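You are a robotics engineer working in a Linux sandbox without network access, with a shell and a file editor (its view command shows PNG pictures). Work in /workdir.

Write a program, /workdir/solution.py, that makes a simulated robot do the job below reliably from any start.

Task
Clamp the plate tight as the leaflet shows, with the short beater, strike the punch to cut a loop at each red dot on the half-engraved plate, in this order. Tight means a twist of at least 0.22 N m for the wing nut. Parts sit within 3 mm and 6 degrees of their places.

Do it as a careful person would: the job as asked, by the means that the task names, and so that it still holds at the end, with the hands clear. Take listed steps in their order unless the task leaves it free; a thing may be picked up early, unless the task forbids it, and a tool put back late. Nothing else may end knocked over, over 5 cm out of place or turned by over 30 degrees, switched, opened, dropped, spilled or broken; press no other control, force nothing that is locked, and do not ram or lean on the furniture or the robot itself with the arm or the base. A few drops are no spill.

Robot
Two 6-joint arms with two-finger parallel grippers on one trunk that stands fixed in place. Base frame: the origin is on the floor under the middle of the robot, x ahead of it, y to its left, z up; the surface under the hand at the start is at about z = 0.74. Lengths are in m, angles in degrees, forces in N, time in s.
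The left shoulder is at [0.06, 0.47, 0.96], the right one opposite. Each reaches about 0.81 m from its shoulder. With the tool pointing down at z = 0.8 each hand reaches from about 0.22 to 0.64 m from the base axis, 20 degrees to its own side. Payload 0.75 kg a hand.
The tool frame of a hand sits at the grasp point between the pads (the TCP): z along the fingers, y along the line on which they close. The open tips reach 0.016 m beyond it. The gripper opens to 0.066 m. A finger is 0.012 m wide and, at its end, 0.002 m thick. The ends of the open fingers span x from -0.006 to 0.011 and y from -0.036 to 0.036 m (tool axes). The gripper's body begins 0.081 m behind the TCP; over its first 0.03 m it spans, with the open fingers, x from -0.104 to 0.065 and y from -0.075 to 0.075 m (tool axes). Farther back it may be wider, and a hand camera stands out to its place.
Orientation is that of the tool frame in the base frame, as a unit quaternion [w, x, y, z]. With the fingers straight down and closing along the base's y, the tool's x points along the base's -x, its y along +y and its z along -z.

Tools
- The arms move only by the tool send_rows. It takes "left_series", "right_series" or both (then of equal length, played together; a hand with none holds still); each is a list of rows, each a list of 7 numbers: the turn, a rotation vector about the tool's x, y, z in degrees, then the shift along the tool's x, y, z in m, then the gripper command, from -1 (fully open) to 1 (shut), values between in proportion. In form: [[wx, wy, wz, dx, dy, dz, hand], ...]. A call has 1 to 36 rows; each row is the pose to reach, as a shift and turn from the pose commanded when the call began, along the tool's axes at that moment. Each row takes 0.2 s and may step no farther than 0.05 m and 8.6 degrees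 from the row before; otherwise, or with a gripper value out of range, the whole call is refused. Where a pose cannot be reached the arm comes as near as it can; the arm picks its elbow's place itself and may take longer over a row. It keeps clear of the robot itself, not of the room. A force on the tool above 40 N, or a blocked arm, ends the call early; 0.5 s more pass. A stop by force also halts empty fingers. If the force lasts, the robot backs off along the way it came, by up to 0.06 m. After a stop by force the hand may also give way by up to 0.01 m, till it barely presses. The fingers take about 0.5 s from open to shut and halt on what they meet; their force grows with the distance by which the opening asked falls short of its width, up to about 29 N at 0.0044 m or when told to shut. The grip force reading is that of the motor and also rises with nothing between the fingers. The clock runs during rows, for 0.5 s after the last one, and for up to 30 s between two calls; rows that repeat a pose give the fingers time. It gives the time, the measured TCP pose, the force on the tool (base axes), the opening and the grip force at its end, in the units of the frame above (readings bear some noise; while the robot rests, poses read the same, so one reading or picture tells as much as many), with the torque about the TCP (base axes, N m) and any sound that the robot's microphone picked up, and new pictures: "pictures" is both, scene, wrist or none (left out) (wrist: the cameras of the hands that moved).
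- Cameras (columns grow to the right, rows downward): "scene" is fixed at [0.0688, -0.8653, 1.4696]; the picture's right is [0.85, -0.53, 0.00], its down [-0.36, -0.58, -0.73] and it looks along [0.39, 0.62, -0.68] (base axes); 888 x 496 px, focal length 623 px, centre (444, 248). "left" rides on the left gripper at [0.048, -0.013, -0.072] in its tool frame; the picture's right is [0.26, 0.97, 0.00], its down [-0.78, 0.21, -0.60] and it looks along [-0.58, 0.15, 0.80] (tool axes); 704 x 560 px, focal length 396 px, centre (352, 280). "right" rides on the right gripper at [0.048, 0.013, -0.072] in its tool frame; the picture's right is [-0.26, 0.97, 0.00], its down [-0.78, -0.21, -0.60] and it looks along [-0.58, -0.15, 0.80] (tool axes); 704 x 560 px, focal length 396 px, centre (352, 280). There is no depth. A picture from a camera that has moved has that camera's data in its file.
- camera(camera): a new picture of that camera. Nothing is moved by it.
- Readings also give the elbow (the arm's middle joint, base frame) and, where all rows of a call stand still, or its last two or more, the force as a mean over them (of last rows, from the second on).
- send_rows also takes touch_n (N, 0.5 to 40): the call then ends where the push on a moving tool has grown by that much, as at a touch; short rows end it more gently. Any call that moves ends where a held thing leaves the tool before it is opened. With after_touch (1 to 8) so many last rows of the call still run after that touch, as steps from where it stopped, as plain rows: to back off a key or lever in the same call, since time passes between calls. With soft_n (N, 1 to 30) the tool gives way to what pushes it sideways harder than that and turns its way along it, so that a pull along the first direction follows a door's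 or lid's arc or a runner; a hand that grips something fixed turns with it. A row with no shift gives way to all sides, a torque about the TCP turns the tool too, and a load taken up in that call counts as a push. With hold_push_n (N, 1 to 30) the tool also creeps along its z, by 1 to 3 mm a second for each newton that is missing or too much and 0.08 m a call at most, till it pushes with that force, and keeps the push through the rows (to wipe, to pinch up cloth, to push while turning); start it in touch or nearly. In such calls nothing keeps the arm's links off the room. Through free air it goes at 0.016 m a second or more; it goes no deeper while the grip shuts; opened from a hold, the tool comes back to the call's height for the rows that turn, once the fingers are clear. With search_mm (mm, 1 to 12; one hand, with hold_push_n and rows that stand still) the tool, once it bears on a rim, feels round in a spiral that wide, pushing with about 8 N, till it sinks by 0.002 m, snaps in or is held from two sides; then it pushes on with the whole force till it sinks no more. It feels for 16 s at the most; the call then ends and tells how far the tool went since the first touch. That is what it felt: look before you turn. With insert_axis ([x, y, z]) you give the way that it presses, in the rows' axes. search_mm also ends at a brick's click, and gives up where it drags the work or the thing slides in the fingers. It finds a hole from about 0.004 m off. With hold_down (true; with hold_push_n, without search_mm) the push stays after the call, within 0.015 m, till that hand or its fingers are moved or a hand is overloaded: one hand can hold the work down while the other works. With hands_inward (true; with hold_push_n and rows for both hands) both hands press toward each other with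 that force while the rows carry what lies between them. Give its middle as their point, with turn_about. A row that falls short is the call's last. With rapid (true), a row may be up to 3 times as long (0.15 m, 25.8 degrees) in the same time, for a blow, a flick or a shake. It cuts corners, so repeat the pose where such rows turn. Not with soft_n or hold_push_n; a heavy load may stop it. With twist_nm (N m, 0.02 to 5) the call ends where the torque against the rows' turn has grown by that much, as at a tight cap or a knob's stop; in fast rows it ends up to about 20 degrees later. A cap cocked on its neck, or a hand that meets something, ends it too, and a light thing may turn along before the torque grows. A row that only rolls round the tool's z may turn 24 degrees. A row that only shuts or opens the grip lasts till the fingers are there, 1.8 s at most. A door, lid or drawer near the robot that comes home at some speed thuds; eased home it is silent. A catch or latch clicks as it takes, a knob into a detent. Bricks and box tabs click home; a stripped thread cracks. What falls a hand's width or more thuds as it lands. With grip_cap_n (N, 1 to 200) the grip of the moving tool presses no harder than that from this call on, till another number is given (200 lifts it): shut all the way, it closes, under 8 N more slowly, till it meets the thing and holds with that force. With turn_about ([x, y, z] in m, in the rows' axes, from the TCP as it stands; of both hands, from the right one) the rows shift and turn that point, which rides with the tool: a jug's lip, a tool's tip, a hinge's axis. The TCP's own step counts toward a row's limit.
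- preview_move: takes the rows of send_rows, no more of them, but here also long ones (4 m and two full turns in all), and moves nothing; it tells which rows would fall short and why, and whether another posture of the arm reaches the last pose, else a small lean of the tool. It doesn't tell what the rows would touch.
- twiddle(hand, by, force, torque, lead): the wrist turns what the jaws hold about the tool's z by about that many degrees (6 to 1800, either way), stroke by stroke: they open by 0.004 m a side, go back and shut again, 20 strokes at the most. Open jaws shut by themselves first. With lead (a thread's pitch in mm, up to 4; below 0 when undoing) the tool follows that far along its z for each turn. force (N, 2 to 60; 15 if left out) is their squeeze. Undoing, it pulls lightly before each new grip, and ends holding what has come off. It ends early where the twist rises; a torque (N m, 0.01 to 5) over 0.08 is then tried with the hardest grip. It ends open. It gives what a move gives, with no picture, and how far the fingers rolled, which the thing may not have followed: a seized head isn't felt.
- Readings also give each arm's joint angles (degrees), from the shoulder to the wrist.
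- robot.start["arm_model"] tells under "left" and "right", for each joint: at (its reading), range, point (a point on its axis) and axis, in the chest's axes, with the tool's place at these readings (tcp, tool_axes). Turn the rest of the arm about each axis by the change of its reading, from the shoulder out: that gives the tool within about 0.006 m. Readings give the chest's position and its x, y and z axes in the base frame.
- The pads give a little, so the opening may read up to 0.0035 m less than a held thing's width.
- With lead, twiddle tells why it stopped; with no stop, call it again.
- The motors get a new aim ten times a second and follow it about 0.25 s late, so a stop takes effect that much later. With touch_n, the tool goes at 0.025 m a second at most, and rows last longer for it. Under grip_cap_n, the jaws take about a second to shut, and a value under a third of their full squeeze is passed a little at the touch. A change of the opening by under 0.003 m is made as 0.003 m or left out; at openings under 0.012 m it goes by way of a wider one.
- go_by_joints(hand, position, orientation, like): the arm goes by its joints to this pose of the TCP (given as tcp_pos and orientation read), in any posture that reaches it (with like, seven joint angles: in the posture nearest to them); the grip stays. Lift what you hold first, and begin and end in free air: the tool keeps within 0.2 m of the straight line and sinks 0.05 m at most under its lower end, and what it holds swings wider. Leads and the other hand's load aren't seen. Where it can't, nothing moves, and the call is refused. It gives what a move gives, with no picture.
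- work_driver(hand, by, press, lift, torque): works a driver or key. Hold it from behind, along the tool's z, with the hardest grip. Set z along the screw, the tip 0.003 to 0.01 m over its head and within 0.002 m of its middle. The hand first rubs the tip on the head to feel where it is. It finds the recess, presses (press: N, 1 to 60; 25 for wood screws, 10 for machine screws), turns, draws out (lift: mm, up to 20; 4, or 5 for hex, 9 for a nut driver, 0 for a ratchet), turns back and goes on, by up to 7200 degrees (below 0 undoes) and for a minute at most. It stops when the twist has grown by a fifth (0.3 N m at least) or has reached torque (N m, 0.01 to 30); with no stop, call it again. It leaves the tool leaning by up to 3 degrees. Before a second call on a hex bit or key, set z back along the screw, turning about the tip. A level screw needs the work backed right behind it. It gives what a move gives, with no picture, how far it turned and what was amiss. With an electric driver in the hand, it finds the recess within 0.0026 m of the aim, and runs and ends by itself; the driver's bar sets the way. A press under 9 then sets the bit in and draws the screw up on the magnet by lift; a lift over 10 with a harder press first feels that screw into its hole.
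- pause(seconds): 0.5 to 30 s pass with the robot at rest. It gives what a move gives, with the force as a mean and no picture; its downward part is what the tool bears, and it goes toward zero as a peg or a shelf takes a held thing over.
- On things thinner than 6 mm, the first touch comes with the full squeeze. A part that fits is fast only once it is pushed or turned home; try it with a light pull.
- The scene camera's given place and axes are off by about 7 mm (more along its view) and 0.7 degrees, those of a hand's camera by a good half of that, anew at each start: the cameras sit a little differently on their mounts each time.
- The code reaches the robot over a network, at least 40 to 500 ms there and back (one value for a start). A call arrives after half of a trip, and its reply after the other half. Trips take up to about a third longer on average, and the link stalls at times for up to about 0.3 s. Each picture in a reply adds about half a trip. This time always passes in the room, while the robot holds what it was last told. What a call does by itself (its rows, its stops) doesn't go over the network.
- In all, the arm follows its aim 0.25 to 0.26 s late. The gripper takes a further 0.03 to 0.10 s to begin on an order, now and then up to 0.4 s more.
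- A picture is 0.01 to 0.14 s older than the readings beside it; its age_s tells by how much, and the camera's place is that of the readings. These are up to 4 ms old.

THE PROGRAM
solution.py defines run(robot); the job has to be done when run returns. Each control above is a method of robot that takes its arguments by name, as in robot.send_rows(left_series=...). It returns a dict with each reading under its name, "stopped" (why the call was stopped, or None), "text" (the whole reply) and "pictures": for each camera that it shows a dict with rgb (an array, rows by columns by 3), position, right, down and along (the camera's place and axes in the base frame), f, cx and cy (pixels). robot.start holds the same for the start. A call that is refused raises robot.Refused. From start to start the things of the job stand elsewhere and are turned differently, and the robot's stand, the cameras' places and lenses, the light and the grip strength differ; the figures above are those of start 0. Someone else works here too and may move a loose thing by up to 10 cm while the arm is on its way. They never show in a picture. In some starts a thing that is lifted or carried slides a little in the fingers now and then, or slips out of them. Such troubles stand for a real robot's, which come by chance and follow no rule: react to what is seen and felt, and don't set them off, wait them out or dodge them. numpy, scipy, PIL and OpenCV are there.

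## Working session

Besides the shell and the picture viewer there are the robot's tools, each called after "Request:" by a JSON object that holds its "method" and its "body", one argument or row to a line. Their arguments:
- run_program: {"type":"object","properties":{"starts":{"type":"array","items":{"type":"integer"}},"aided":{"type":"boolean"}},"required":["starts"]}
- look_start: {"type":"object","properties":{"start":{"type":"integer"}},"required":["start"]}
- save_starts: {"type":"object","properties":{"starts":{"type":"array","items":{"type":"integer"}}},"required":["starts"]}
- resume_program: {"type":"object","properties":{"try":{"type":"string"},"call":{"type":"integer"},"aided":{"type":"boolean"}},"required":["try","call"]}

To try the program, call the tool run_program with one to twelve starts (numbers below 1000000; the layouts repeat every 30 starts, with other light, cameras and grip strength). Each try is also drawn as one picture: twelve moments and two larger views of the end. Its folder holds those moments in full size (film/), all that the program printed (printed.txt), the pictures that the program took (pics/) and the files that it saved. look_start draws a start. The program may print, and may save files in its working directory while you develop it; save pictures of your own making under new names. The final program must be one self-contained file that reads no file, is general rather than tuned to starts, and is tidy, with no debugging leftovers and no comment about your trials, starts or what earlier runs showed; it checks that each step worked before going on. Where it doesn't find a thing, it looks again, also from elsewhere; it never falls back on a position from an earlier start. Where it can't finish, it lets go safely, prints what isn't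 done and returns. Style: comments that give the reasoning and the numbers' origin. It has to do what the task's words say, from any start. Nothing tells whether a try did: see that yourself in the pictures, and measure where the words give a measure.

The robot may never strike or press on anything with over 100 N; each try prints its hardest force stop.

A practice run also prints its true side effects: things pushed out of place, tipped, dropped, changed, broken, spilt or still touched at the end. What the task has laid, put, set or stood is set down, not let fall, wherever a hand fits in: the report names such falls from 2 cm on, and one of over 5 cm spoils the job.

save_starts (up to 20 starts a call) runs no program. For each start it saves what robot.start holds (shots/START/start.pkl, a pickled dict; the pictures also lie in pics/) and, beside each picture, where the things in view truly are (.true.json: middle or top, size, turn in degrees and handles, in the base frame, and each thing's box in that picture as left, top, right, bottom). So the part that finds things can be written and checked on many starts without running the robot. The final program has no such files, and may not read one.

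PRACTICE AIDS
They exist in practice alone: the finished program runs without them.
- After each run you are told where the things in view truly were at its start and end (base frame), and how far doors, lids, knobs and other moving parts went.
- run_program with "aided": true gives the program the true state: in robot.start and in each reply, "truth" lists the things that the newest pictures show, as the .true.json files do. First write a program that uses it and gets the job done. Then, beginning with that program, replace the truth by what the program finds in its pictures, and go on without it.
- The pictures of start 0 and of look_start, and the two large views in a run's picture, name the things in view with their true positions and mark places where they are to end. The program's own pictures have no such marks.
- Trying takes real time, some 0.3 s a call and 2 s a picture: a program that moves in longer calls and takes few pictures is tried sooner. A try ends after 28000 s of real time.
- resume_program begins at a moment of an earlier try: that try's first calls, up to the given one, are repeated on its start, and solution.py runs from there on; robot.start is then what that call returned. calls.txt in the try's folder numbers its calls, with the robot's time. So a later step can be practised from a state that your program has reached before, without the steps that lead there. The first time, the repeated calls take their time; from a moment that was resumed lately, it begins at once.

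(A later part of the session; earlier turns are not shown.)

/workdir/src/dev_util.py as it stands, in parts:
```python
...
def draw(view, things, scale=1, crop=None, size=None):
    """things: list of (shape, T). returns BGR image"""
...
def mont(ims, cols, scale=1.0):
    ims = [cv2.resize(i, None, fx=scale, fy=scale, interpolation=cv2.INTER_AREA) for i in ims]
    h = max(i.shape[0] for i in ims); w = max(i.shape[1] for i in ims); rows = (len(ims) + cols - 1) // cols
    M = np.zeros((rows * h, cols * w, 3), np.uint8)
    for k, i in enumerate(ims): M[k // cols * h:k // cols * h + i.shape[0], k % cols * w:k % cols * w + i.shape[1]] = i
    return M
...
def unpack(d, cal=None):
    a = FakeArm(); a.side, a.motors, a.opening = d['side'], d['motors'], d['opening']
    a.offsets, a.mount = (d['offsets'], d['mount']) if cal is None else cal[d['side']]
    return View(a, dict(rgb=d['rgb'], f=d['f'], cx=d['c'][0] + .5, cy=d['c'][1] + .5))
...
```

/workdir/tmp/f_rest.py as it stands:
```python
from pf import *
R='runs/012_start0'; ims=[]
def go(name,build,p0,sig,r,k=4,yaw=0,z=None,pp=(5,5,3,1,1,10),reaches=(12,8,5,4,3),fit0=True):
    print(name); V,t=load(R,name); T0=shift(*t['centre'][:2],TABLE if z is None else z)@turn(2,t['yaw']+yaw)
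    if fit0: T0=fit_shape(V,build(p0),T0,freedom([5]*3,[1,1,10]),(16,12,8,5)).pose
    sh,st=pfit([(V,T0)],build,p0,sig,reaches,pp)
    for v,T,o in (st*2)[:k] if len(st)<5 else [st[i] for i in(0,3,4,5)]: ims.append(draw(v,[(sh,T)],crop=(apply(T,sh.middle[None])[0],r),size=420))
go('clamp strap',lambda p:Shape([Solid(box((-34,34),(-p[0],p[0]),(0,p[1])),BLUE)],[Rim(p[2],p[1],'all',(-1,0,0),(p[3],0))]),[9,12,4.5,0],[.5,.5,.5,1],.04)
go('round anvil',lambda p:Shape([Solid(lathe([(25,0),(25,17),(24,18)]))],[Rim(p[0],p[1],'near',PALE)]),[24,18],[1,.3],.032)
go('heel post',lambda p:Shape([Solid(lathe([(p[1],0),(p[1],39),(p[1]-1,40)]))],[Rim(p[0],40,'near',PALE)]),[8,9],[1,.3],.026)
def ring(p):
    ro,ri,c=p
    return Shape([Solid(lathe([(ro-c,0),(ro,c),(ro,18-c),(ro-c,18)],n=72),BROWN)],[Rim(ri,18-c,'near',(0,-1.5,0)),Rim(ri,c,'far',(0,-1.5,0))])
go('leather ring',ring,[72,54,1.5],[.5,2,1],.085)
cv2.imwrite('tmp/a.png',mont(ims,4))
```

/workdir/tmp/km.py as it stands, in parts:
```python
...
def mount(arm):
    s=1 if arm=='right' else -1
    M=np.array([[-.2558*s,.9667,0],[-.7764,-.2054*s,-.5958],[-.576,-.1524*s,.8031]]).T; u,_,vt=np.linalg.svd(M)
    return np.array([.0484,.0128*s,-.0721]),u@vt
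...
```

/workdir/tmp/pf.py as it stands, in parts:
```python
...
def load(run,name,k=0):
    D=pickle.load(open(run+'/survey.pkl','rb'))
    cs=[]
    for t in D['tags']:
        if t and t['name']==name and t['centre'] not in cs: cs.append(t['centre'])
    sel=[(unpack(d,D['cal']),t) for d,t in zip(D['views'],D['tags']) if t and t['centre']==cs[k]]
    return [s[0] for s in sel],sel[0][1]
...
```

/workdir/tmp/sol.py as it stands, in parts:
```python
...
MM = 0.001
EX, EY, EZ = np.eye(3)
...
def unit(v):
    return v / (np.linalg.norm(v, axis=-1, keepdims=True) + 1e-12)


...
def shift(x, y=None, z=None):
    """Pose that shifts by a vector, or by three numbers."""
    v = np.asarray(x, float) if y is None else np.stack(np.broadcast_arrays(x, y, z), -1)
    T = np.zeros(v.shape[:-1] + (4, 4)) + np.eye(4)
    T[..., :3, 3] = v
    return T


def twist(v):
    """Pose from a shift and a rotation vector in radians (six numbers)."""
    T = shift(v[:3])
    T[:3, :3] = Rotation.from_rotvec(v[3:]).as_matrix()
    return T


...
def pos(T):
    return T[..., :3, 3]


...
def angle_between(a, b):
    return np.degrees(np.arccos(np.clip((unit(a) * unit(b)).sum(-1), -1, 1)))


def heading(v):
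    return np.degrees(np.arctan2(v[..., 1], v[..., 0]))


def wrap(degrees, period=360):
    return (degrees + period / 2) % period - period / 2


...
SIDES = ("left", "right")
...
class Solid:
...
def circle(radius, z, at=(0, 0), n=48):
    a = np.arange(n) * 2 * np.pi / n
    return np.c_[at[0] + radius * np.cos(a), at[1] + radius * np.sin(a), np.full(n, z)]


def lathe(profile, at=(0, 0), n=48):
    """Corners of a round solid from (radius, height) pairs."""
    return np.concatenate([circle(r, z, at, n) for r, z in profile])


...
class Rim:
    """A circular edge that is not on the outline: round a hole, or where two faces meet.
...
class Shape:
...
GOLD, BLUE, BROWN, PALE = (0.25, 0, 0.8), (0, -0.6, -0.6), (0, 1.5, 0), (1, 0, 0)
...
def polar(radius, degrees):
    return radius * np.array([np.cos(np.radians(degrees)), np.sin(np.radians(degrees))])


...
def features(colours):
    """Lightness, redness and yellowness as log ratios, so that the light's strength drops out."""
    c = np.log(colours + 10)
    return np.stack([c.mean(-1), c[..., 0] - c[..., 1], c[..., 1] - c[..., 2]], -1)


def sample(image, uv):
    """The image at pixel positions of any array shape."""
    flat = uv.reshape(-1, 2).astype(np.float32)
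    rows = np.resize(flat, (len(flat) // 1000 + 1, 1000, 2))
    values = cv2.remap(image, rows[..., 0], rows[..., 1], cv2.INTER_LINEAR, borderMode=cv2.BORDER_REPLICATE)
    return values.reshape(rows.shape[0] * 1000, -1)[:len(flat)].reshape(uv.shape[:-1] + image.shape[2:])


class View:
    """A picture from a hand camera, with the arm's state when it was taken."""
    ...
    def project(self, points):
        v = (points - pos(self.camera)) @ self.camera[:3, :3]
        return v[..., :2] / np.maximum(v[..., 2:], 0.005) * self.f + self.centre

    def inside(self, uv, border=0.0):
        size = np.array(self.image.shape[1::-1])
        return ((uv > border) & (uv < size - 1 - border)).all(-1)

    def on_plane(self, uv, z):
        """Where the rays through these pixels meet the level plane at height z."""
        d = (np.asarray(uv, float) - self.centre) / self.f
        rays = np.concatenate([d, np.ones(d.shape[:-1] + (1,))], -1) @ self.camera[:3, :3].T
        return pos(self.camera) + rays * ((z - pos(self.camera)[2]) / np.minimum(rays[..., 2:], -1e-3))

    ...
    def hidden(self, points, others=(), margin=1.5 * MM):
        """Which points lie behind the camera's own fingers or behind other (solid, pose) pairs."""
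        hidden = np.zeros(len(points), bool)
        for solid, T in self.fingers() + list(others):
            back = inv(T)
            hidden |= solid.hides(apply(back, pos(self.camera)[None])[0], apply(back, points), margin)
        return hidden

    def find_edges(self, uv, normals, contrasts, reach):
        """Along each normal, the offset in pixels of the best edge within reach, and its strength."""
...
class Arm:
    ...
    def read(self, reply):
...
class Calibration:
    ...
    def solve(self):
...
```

View /workdir/tmp/a.png

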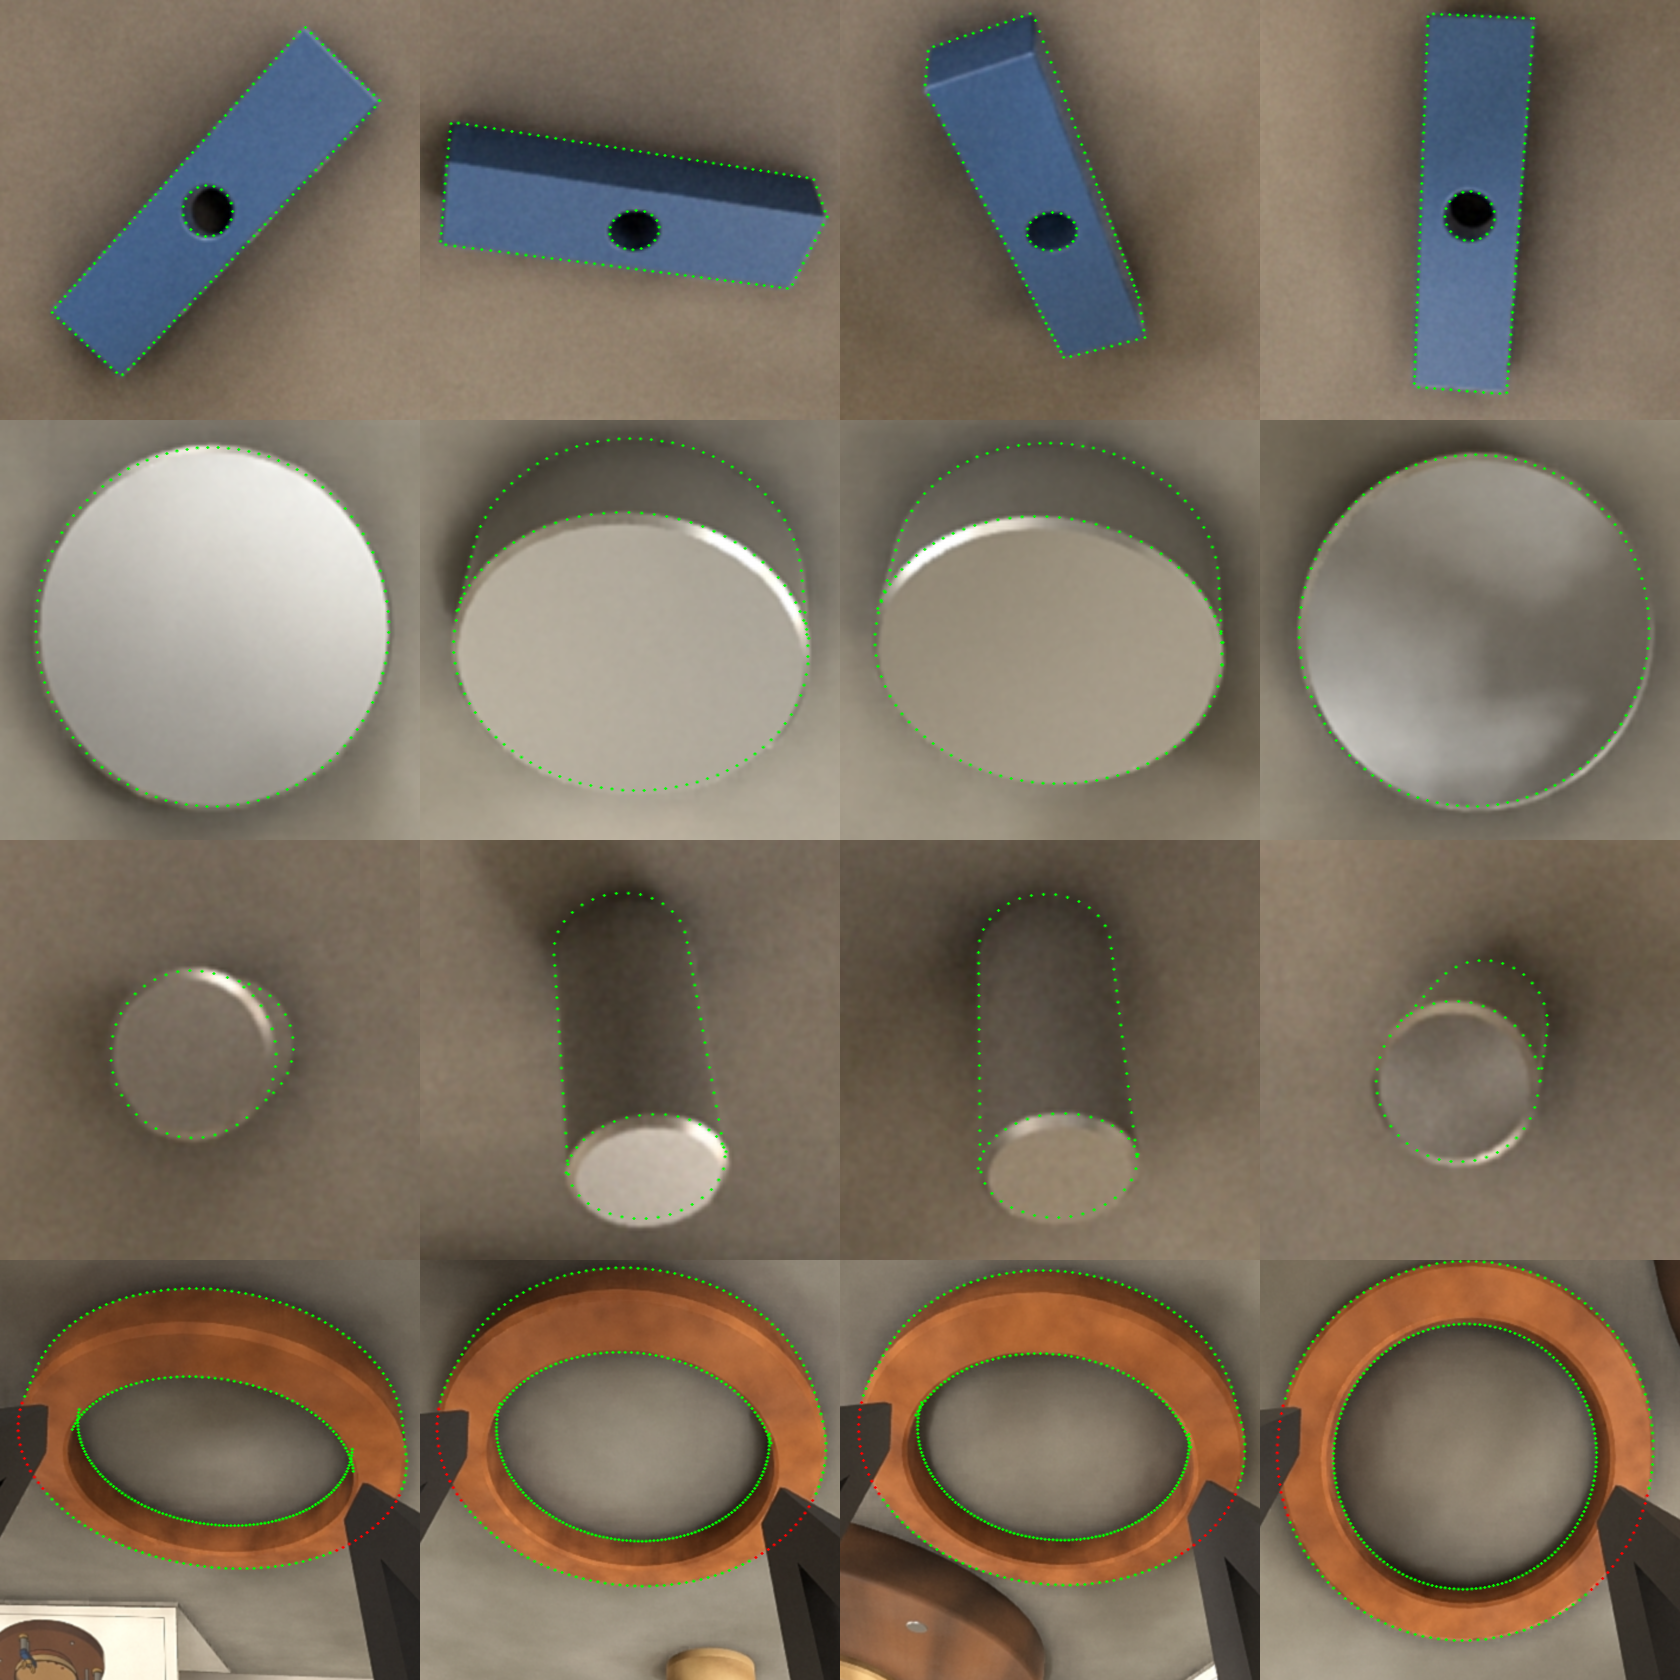

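```bash
cd /workdir/tmp; cat > f_rest2.py <<'E'
exec(open('f_rest.py').read().split("go('clamp")[0])
def plate(p):
    ro,zo,rt,rm,zm,rb,ri,zi=p
    return Shape([Solid(lathe([(rb,0),(rm,zm),(ro,zo),(rt,28)],n=72),(0,.3,.8))],[Rim(ri,zi,'near')])
go('half-engraved plate',plate,[85.5,26.5,84.5,80,8,70,81.5,27],[.3,1,1,3,3,3,2,1],.095)
def sec(x,w,z0,z1,c):
    return [(x,s*(w-a),z) for s in(1,-1) for a,z in((0,z0+c),(0,z1-c),(c,z0),(c,z1))]
def beater(p):
    w0,h0,w1,h1,x1,w2,h2,x2,w3,h3,c,b3,b2=p
    return Shape([Solid(sec(125,w0-3,3,h0-3,c)+sec(121,w0,0,h0,c)+sec(x1,w1,0,h1,c)+sec(x2,w2,b2,h2,c),BROWN),Solid(sec(x2+1,w2,b2,h2,c)+sec(-122,w3,b3,h3,c)+sec(-125,w3-2,b3+2,h3-2,c),BROWN)])
go('short beater',beater,[28,44,28,44,60,18,30,-55,16,28,4,0,0],[1,1,2,2,20,3,5,20,3,5,2,5,5],.15,reaches=(16,12,8,5,4,3))
V,t=load(R,'teal punch'); print(t)
ims+=[draw(v,[],crop=(np.array(t['centre'])+[0,0,.03],.04),size=420) for v in V]+[draw(v,[],crop=(np.array(t['centre'])-[0,0,.03],.04),size=420) for v in V]
cv2.imwrite('tmp/a.png',mont(ims,4))
E
time python3 f_rest2.py
```

```text
half-engraved plate
12 1.28 [85.09 26.77 84.23 78.28  9.28 70.   82.1  26.86]
8 0.85 [84.96 26.68 83.97 77.51  8.91 70.   82.09 27.03]
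5 0.79 [85.04 26.27 83.38 79.6   9.68 70.   82.1  27.13]
4 0.63 [84.97 26.58 83.61 78.1   8.5  70.   82.14 27.68]
3 0.5 [84.89 26.38 83.15 77.71  9.05 70.   82.24 28.13]
pose [array([342.6, 256.8, 738.2])]
short beater
16 0.66 [ 27.04  43.85  25.76  43.12  67.03  16.06  31.38 -58.02  15.36  26.65   5.5   -1.29  -1.66]
12 0.62 [ 26.84  43.78  25.87  42.73  67.68  15.88  31.76 -59.44  15.38  27.19   5.79  -0.61  -2.35]
8 0.57 [ 26.76  43.65  25.88  42.37  67.92  15.75  31.61 -61.43  15.42  27.47   5.7   -0.16  -2.54]
5 0.51 [ 26.68  43.4   25.95  41.88  68.09  15.67  31.45 -62.04  15.42  27.65   5.49   0.07  -2.36]
4 0.5 [ 26.61  43.27  25.99  41.68  68.3   15.6   31.43 -62.66  15.42  27.77   5.39   0.21  -2.29]
3 0.48 [ 26.58  43.22  26.03  41.6   68.63  15.55  31.46 -63.42  15.39  28.07   5.34   0.12  -2.13]
pose [array([ 458.2, -567.1,  742.3])]
{'name': 'teal punch', 'centre': [0.669, 0.343, 0.806], 'size': [0.016, 0.016, 0.12], 'yaw': -96.0, 'tilt': 3, 'foot_top_z': [0.746, 0.866]}
real	0m4.657s
user	0m5.709s
sys	0m0.238s
```

View /workdir/tmp/a.png

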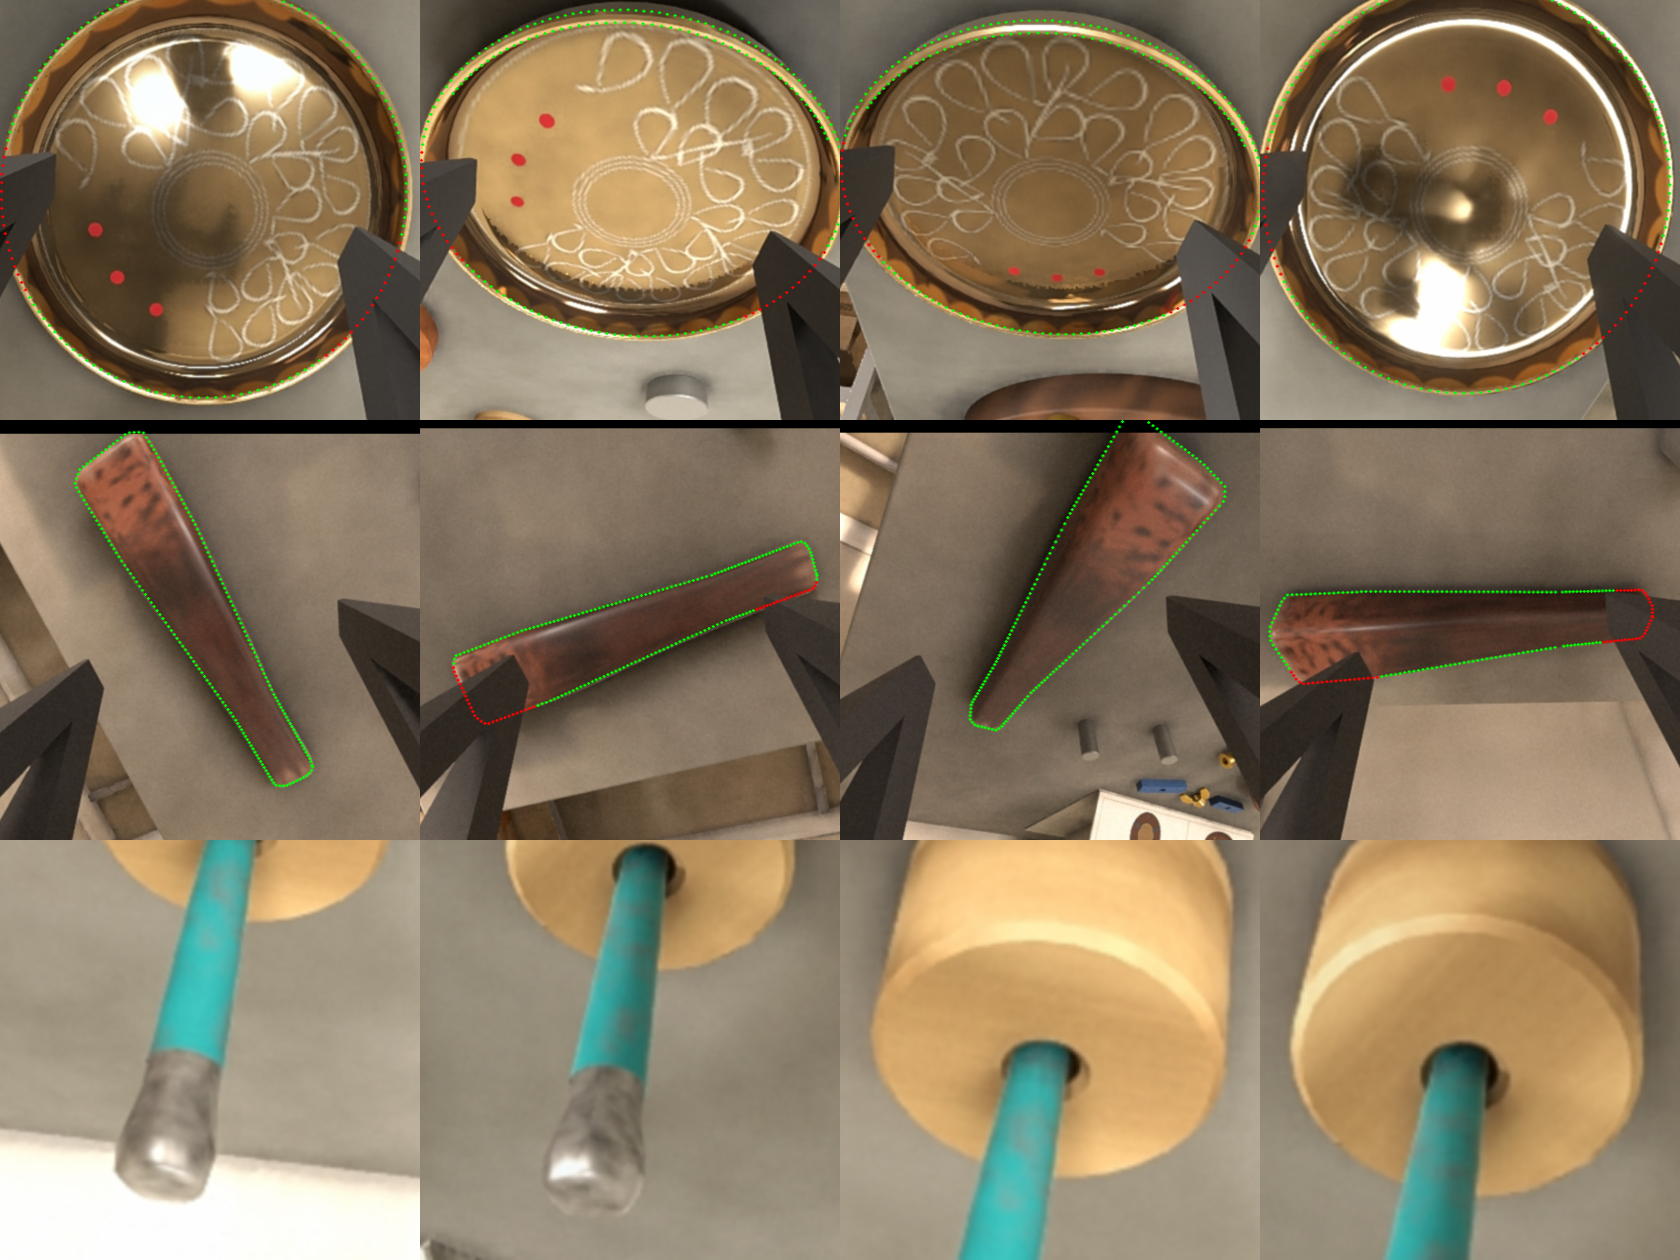

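```bash
cd /workdir/tmp; cat > f_pl.py <<'E'
from pf import *
import glob
C=[]
for r in ['runs/012_start0','runs/011_start0','runs/011_start24']:
    D=pickle.load(open(r+'/survey.pkl','rb')); c=np.array([t['centre'] for t in D['truth'] if 'plate' in t['name']][0])
    for d in D['views']:
        v=unpack(d,D['cal']); e=pos(v.camera)-c; el=90-angle_between(e,EZ)
        P=c+circle(.085,0,n=12)
        s=(v.inside(v.project(P))&~v.hidden(P)).mean()
        if s>.55: C.append((el,np.linalg.norm(e),v,c))
C.sort(key=lambda x:x[0]); print([(round(c[0]),round(c[1],2)) for c in C])
cv2.imwrite('tmp/a.png',mont([draw(v,[],crop=(c,.11),size=560) for el,d,v,c in C[:6]],3))
E
python3 f_pl.py
```

```text
[(11, np.float64(0.64)), (29, np.float64(0.51)), (29, np.float64(0.51)), (32, np.float64(0.47)), (46, np.float64(0.2)), (47, np.float64(0.2)), (68, np.float64(0.37)), (73, np.float64(0.36)), (74, np.float64(0.36)), (79, np.float64(0.35)), (80, np.float64(0.2)), (82, np.float64(0.2)), (83, np.float64(0.2)), (83, np.float64(0.2))]
```

View /workdir/tmp/a.png

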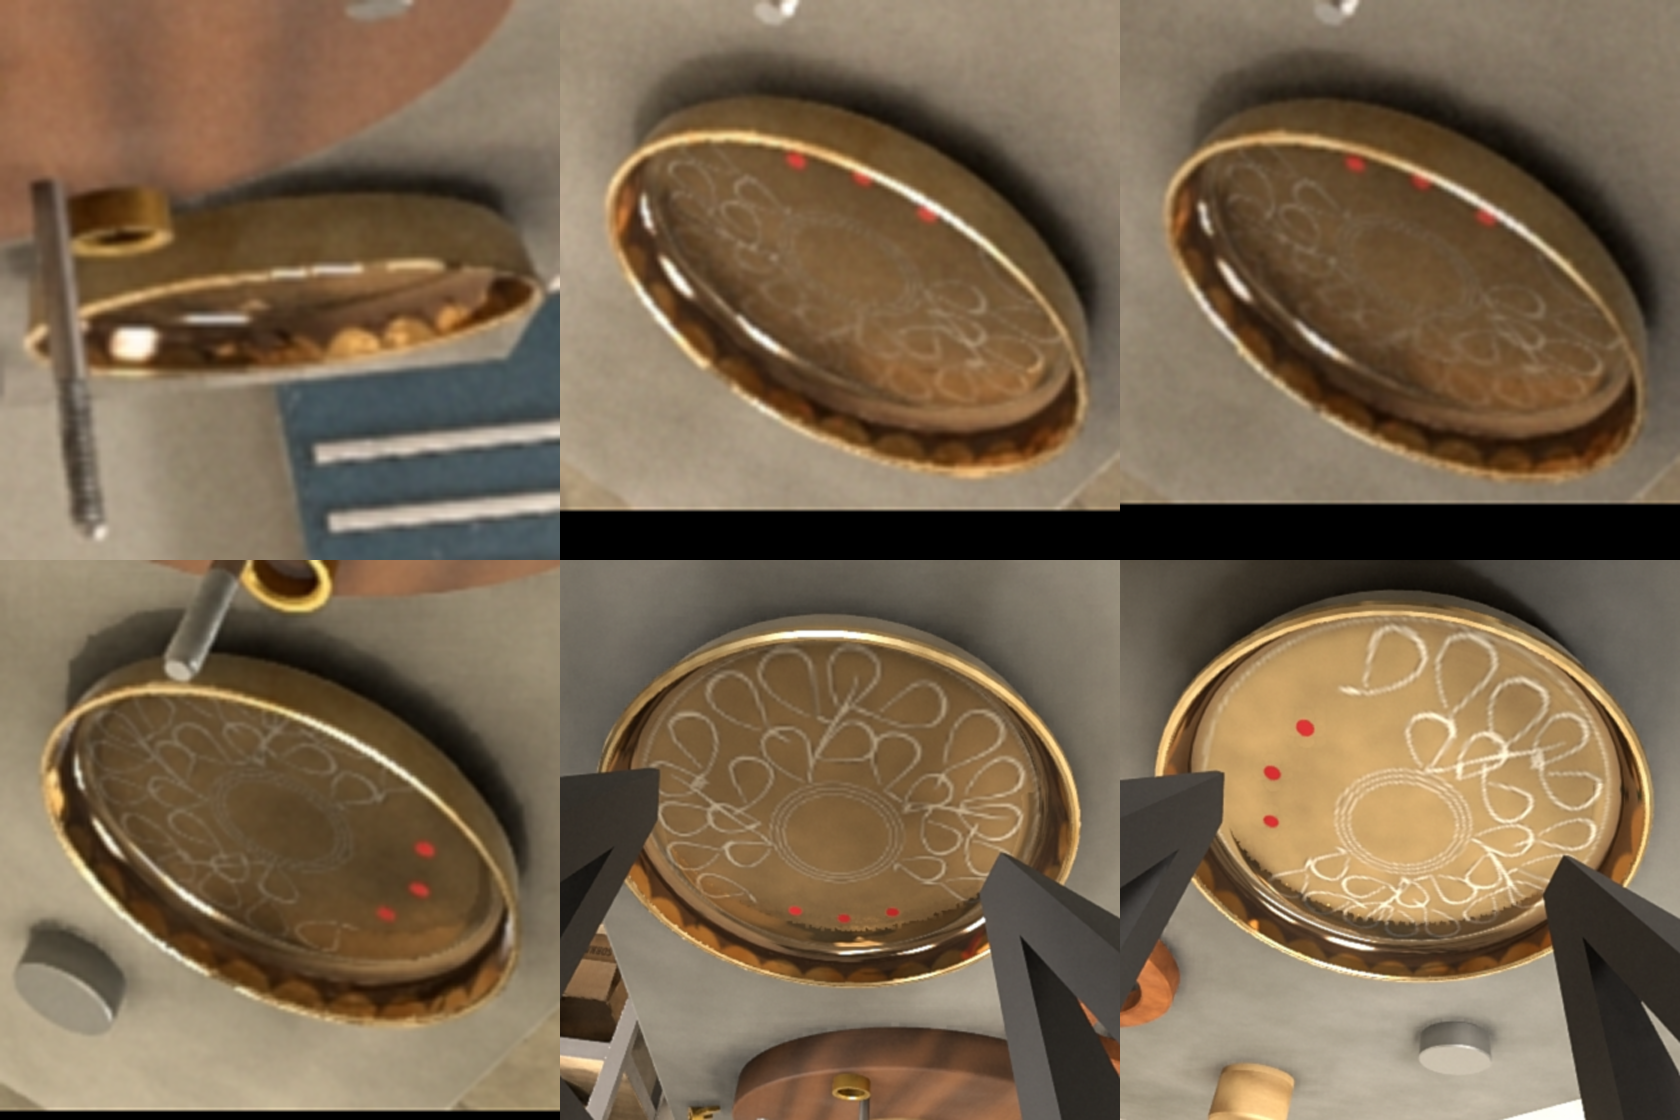

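```bash
cd /workdir/tmp; cat > f_pl2.py <<'E'
exec(open('f_rest.py').read().split("go('clamp")[0])
def dots(v):
    F=features(v.image); m=((F[...,1]>.75)&(F[...,2]<.25)).astype(np.uint8)
    n,l,s,c=cv2.connectedComponentsWithStats(m); return c[1:][s[1:,4]>6]
for r in ['runs/012_start0','runs/011_start24']:
    D=pickle.load(open(r+'/survey.pkl','rb')); t=[t for t in D['truth'] if 'plate' in t['name']][0]; c=np.array(t['centre'])
    for d in D['views']:
        v=unpack(d,D['cal']); P=v.on_plane(dots(v),.742)-c; P=P[np.linalg.norm(P[:,:2],axis=1)<.08]
        if len(P)==3: print(np.linalg.norm(P[:,:2],axis=1)*1e3,np.sort(wrap(heading(P)-t['yaw'])))
def plate(p):
    ro,zo,ri,rd,zd,a,da,dr=p
    return Shape([Solid(lathe([(70,0),(78,8),(85.5,26),(84,28)],n=72))],[Rim(ro,zo,'all',(.7,0,.6)),Rim(ri,zo,'all',(-.7,0,-.3))]+[Rim(dr,zd,'all',(0,1,-.5),polar(rd,a+k*da)) for k in(-1,0,1)],outlined=[])
go('half-engraved plate',plate,[85.3,26.4,82,55,2,-90,23,3],[.2,.2,1,3,2,.01,3,1],.1,reaches=(12,8,5,4,3,3),pp=(5,5,3,1,1,20))
cv2.imwrite('tmp/a.png',mont(ims,4))
E
time python3 f_pl2.py
```

```text
[47.62 47.62 49.1 ] [-117.84  -88.9   -60.44]
[49.18 49.56 50.66] [-116.77  -88.67  -61.22]
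[55.91 55.06 54.03] [-117.95  -92.61  -67.08]
[56.14 55.01 53.49] [-118.86  -93.56  -67.67]
[54.95 56.12 56.97] [-117.43  -92.72  -67.52]
[51.81 53.04 54.49] [-114.07  -87.05  -60.66]
[64.73 62.37 64.29] [-115.34  -93.27  -70.74]
[53.17 55.02 56.7 ] [-119.91  -94.78  -68.95]
[49.62 47.94 52.21] [-113.68  -85.41  -58.31]
[48.95 48.99 49.92] [-117.96  -89.71  -61.6 ]
half-engraved plate
12 0.87 [ 85.22  26.43  82.21  53.51   3.74 -90.    25.6    2.66]
8 0.72 [ 85.2   26.44  82.4   52.38   7.66 -90.    25.9    2.88]
5 0.57 [ 85.12  26.48  82.5   52.02   8.99 -90.    26.     2.94]
4 0.51 [ 85.07  26.53  82.57  51.98   9.17 -90.    26.     2.96]
3 0.48 [ 85.06  26.53  82.66  51.99   9.23 -90.    26.     2.96]
3 0.46 [ 85.06  26.41  82.73  52.01   9.12 -90.    25.99   2.97]
pose [array([345.1, 256.4, 741.4])]
real	0m5.785s
user	0m6.482s
sys	0m0.385s
```

View /workdir/tmp/a.png

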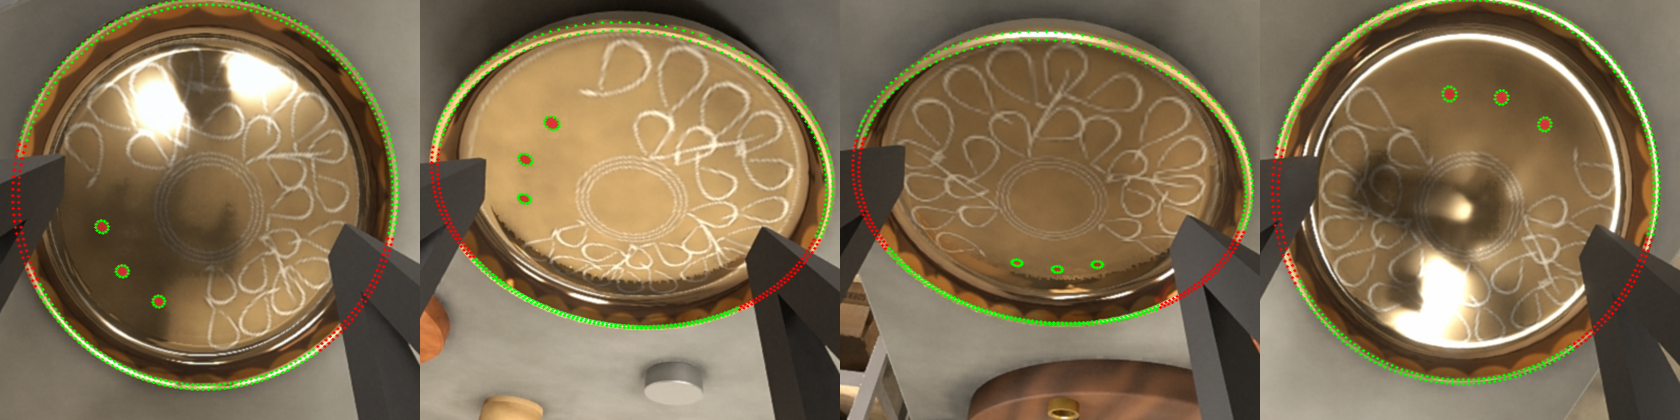

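```bash
cd /workdir/tmp; cat > f_fg.py <<'E'
from pf import *
D=pickle.load(open('runs/011_start0/survey.pkl','rb'))
v=unpack(D['views'][23],D['cal'])
im=np.clip(255*(v.rgb/255.)**.5,0,255).astype(np.uint8)[:,:,::-1]
cv2.imwrite('tmp/a.png',cv2.resize(im,None,fx=2,fy=2,interpolation=cv2.INTER_CUBIC))
print(v.arm.side,v.opening,v.arm.mount)
S=pickle.load(open('../shots/0/start.pkl','rb')); print(S.keys())
E
python3 f_fg.py
```

```text
left 0.066 [[ 0.26 -0.77 -0.58  0.05]
 [ 0.97  0.21  0.15 -0.01]
 [ 0.   -0.6   0.8  -0.07]
 [ 0.    0.    0.    1.  ]]
dict_keys(['stopped', 'text', 'time_s', 'left_tcp_pos', 'left_orientation', 'left_ft_force', 'left_ft_torque', 'left_gripper_width', 'left_grasp_force', 'left_joint angles', 'left_elbow', 'right_tcp_pos', 'right_orientation', 'right_ft_force', 'right_ft_torque', 'right_gripper_width', 'right_grasp_force', 'right_joint angles', 'right_elbow', 'chest position', 'chest axes', 'pictures', 'arm_model'])
```

View /workdir/tmp/a.png

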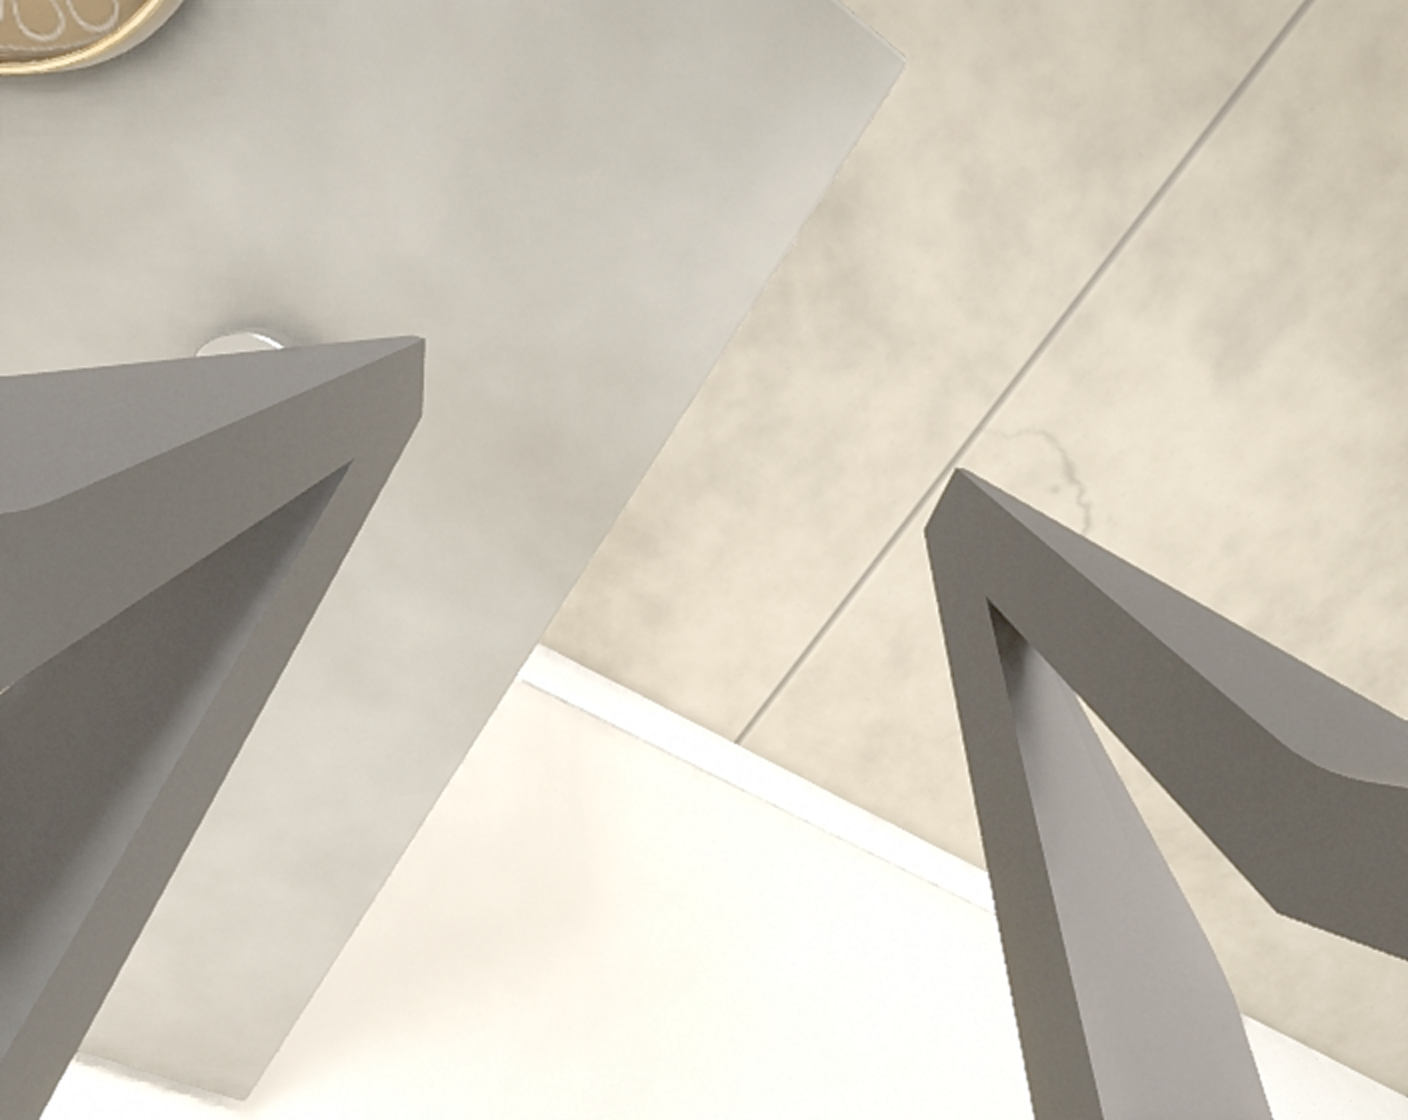

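```bash
cd /workdir/tmp; cat > f_fg2.py <<'E'
from pf import *
class R: pass
V=[]
for k in range(40):
    r=R(); r.start=pickle.load(open('../shots/%d/start.pkl'%k,'rb'))
    for s in SIDES:
        a=Arm(r,s); v=View(a,r.start['pictures'][s]); v.k=k; v.camera=a.mount.copy(); v.m0=a.mount.copy(); V.append(v)
print({round(v.opening,4) for v in V})
# initial points from the hand-picked picture
v=V[0]
def tri(uvs,cams):
    A=[];b=[]
    for uv,T in zip(uvs,cams):
        d=unit(T[:3,:3]@np.r_[(np.array(uv)/2-v.centre)/v.f,1]); M=np.eye(3)-np.outer(d,d); A.append(M); b.append(M@pos(T))
    return np.linalg.lstsq(np.concatenate(A),np.concatenate(b),rcond=None)[0]*1e3
m=shift(.0003,.003,.0006)@v.m0; fl=np.diag([1,-1,1,1.])
print(tri([(958,468),(425,339)],[m,fl@m]),tri([(925,529),(422,414)],[m,fl@m]),tri([(964,468),(417,336)],[m,fl@m]))
P0=np.array([(22,55,-25),(8,35,16),(8,33,16),(-3,33,16),(-18,33,-25.)])
P0[1:4]=[tri([(964,468),(417,336)],[m,fl@m]),tri([(958,468),(425,339)],[m,fl@m]),tri([(925,529),(422,414)],[m,fl@m])]
def seg(P):
    out=[];dirs=[]
    for sg in(1,-1):
        Q=P*[1,sg,1]*MM
        for i,j,n,lo,hi in((0,1,24,0,.97),(2,3,8,.12,.88),(3,4,24,.03,1)):
            t=np.linspace(lo,hi,n)[:,None]; out.append(Q[i]*(1-t)+Q[j]*t); dirs.append(np.tile(unit(Q[j]-Q[i])*sg,(n,1)))
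    return np.concatenate(out),np.concatenate(dirs)
def proj(v,P,x):
    v.camera=twist(np.r_[x[:3]*MM,0,0,0])@v.m0@twist(np.r_[0,0,0,np.radians(x[3:])]); X,d=seg(P); uv=v.project(X); n=unit((v.project(X+1e-4*d)-uv)[:,::-1]*[1,-1])
    return uv,-n
# hand-picked lines for the far ends
from scipy.optimize import least_squares
def line_res(p,i,j,pts):
    P=P0.copy(); P[i,:2]=p; v.camera=m; r=[]
    for sg,pt in zip((1,-1),pts):
        a,b=v.project(P[[i,j]]*[1,sg,1]*MM); r.append(np.cross(np.r_[unit(b-a),0],np.r_[np.array(pt)/2-a,0])[2])
    return r
P0[0,:2]=least_squares(line_res,P0[0,:2],args=(0,1,[(1407,720),(0,377)])).x
P0[4,:2]=least_squares(line_res,P0[4,:2],args=(4,3,[(1034,1119),(42,1119)])).x
print(P0)
X=np.zeros((len(V),6)); g=np.mgrid[-7:7.1:1,-7:7.1:1,-7:7.1:1].reshape(3,-1).T
for i,v in enumerate(V):
    uv,n=proj(v,P0,X[i]); L=cv2.GaussianBlur(features(v.image)[...,0],(0,0),1.5)
    U=v.project(seg(P0)[0][None]-g[:,None]*MM); sc=(np.clip(sample(L,U+2*n)-sample(L,U-2*n),-.2,.4)*v.inside(U)).mean(1)
    X[i,:3]=g[sc.argmax()]; v.sc=sc.max()
print(np.array([v.sc for v in V]))
P=P0.copy(); free=np.ones((5,3),bool); free[[0,4],2]=0; free[1]=[0,1,0]
for reach in(8,5,3,3,3):
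    tg=[]
    for v,x in zip(V,X):
        uv,n=proj(v,P,x); off,s=v.find_edges(uv,n,np.tile([-1.,0,0],(len(uv),1)),reach); tg.append((uv+off[:,None]*n,(s>.15)&v.inside(uv,5)))
    def res(i,P,x):
        P=P.copy(); P[1,[0,2]]=P[2,[0,2]]
        uv,n=proj(V[i],P,x); return ((uv-tg[i][0])*n).sum(1)*tg[i][1]
    for it in range(2):
        nf=free.sum(); H=np.zeros((nf+6*len(V),)*2); b=np.zeros(len(H)); rr=[]
        for i in range(len(V)):
            r=res(i,P,X[i]); J=[]
            for k in range(nf): Q=P.copy(); Q[free]+=.01*np.eye(nf)[k]; J.append((res(i,Q,X[i])-r)/.01)
            for k in range(6): J.append((res(i,P,X[i]+.01*np.eye(6)[k])-r)/.01)
            J=np.array(J).T; w=1/(1+(r/.5)**2)/.5**2; idx=np.r_[np.arange(nf),nf+6*i+np.arange(6)]
            H[np.ix_(idx,idx)]+=J.T*w@J; b[idx]+=J.T*w@r; rr.append(r[tg[i][1]])
        pr=np.r_[np.full(nf,1e-3),np.tile([1/2.5**2]*3+[1/.25**2]*3,len(V))]
        d=-np.linalg.solve(H+np.diag(pr),b+pr*np.r_[np.zeros(nf),X.ravel()]); P[free]+=d[:nf]; X+=d[nf:].reshape(-1,6); P[1,[0,2]]=P[2,[0,2]]
    print(reach,np.median(abs(np.concatenate(rr))),P.ravel())
print(X.mean(0),X.std(0)); print(X[:2],X[48:50]); print(np.array([t[1].mean() for t in tg]))
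E
time python3 f_fg2.py
```

```text
{0.066, 0.0659, 0.0661}
[10.77 31.58 11.23] [ 1.59 31.4  11.12] [10.65 32.59 11.82]
[[ 19.09  45.54 -25.  ]
 [ 10.65  32.59  11.82]
 [ 10.77  31.58  11.23]
 [  1.59  31.4   11.12]
 [-11.04  34.61 -25.  ]]
[0.33 0.25 0.31 0.38 0.35 0.32 0.27 0.34 0.38 0.25 0.35 0.27 0.29 0.29 0.31 0.31 0.33 0.33 0.29 0.34 0.32 0.35 0.28 0.33 0.29 0.35 0.35 0.27 0.33 0.33 0.3  0.34 0.3  0.35 0.37 0.37 0.33 0.22 0.32
 0.32 0.28 0.37 0.31 0.35 0.31 0.2  0.33 0.26 0.33 0.33 0.33 0.3  0.28 0.28 0.32 0.35 0.34 0.33 0.27 0.25 0.38 0.34 0.31 0.36 0.34 0.38 0.33 0.38 0.32 0.38 0.3  0.35 0.33 0.3  0.34 0.3  0.32 0.24
 0.34 0.35]
8 0.15278426120382374 [ 19.56  42.76 -25.    13.41  30.63   4.4   13.41  28.83   4.4    4.97  28.7    4.13  -5.3   31.5  -25.  ]
5 0.06970149451626606 [ 19.62  42.57 -25.    13.5   30.52   4.28  13.5   28.79   4.28   5.05  28.65   4.01  -5.15  31.42 -25.  ]
3 0.0673117122049523 [ 19.69  42.34 -25.    13.62  30.4    4.02  13.62  28.67   4.02   5.2   28.54   3.75  -4.9   31.29 -25.  ]
3 0.06742481760840517 [ 19.74  42.17 -25.    13.71  30.33   3.82  13.71  28.59   3.82   5.32  28.46   3.55  -4.72  31.19 -25.  ]
3 0.0668599033097742 [ 19.75  42.16 -25.    13.72  30.32   3.8   13.72  28.58   3.8    5.33  28.45   3.53  -4.7   31.18 -25.  ]
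[ 0.    0.36  0.   -0.01 -0.03 -0.01] [2.63 2.74 3.41 0.26 0.24 0.25]
[[ 0.03  4.24  0.59 -0.12 -0.11  0.16]
 [ 0.54 -1.49  2.82  0.36 -0.11 -0.24]] [[ 2.96  0.58 -3.43  0.19 -0.08 -0.21]
 [ 2.42 -4.58 -3.41 -0.33  0.03 -0.03]]
[0.9  0.87 0.96 0.97 0.95 1.   0.94 0.96 0.98 0.94 1.   0.96 0.96 0.93 0.88 0.98 0.98 0.9  0.94 0.97 0.98 0.99 0.83 0.93 0.85 0.96 0.94 0.93 0.96 0.91 0.96 0.94 0.98 0.96 0.99 0.95 1.   0.76 0.94
 0.95 0.96 1.   0.84 0.93 0.96 0.71 0.96 0.96 0.98 0.94 0.97 0.96 0.97 0.88 0.99 0.98 0.93 0.97 0.93 0.84 0.99 0.93 0.83 0.98 0.95 1.   0.98 0.99 0.99 1.   0.87 0.97 0.97 0.94 0.9  0.96 0.88 0.72
 0.93 0.98]
real	0m15.413s
user	0m11.570s
sys	0m1.259s
```

```bash
cd /workdir/tmp; sed -i 's/^P=P0.copy(); free=.*/P=P0.copy(); free=np.ones((5,3),bool); free[[0,4],2]=0; free[1]=[0,1,0]; free[2,2]=0; P[1:4,2]=16; P[1:4,0]-=3; P[1:4,1]+=1.5/; s/for reach in(8,5,3,3,3)/for reach in(10,8,5,3,3,3)/' f_fg2.py; echo 'print(X[::2].mean(0),X[1::2].mean(0))' >> f_fg2.py; python3 f_fg2.py | tail -16
```

```text
 0.32 0.28 0.37 0.31 0.35 0.31 0.2  0.33 0.26 0.33 0.33 0.33 0.3  0.28 0.28 0.32 0.35 0.34 0.33 0.27 0.25 0.38 0.34 0.31 0.36 0.34 0.38 0.33 0.38 0.32 0.38 0.3  0.35 0.33 0.3  0.34 0.3  0.32 0.24
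 0.34 0.35]
10 0.3011039535135154 [ 16.97  51.7  -25.     8.09  35.39  16.     8.09  33.06  16.    -1.41  32.89  15.59 -15.47  36.69 -25.  ]
8 0.07443970910641332 [ 16.83  52.01 -25.     8.23  35.2   16.     8.23  33.09  16.    -1.46  32.94  15.7  -15.69  36.81 -25.  ]
5 0.06945679850214784 [ 16.86  51.93 -25.     8.26  35.13  16.     8.26  33.09  16.    -1.45  32.94  15.69 -15.68  36.8  -25.  ]
3 0.06754367934266363 [ 16.86  51.92 -25.     8.27  35.11  16.     8.27  33.09  16.    -1.44  32.94  15.68 -15.68  36.8  -25.  ]
3 0.06737150267019607 [ 16.86  51.92 -25.     8.27  35.11  16.     8.27  33.09  16.    -1.45  32.94  15.68 -15.69  36.81 -25.  ]
3 0.06794238369198849 [ 16.86  51.92 -25.     8.27  35.11  16.     8.27  33.09  16.    -1.45  32.94  15.68 -15.69  36.81 -25.  ]
[ 0.    0.36  0.26  0.   -0.02 -0.02] [2.99 2.41 3.71 0.27 0.27 0.24]
[[ 0.21  2.88  0.78 -0.13 -0.16  0.15]
 [ 0.63  0.22  3.47  0.41 -0.08 -0.24]] [[ 3.51 -1.42 -3.94  0.22 -0.08 -0.2 ]
 [ 2.8  -3.44 -3.75 -0.31  0.11 -0.03]]
[0.89 0.85 0.92 0.97 0.96 0.97 0.92 0.93 0.97 0.94 0.97 0.72 0.9  0.94 0.88 0.94 0.97 0.9  0.94 0.93 0.96 0.99 0.83 0.92 0.82 0.94 0.94 0.95 0.97 0.9  0.93 0.91 0.96 0.97 0.97 0.96 0.96 0.77 0.93
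 0.94 0.93 0.96 0.83 0.92 0.94 0.69 0.96 0.97 0.99 0.93 0.96 0.95 0.97 0.87 0.93 0.96 0.9  0.98 0.95 0.84 0.96 0.92 0.85 0.98 0.95 1.   0.96 0.94 0.96 0.97 0.87 0.94 0.94 0.93 0.89 0.96 0.88 0.78
 0.93 0.97]
[-0.16  0.64  1.32  0.   -0.01 -0.02] [ 0.16  0.08 -0.79  0.   -0.03 -0.01]
```

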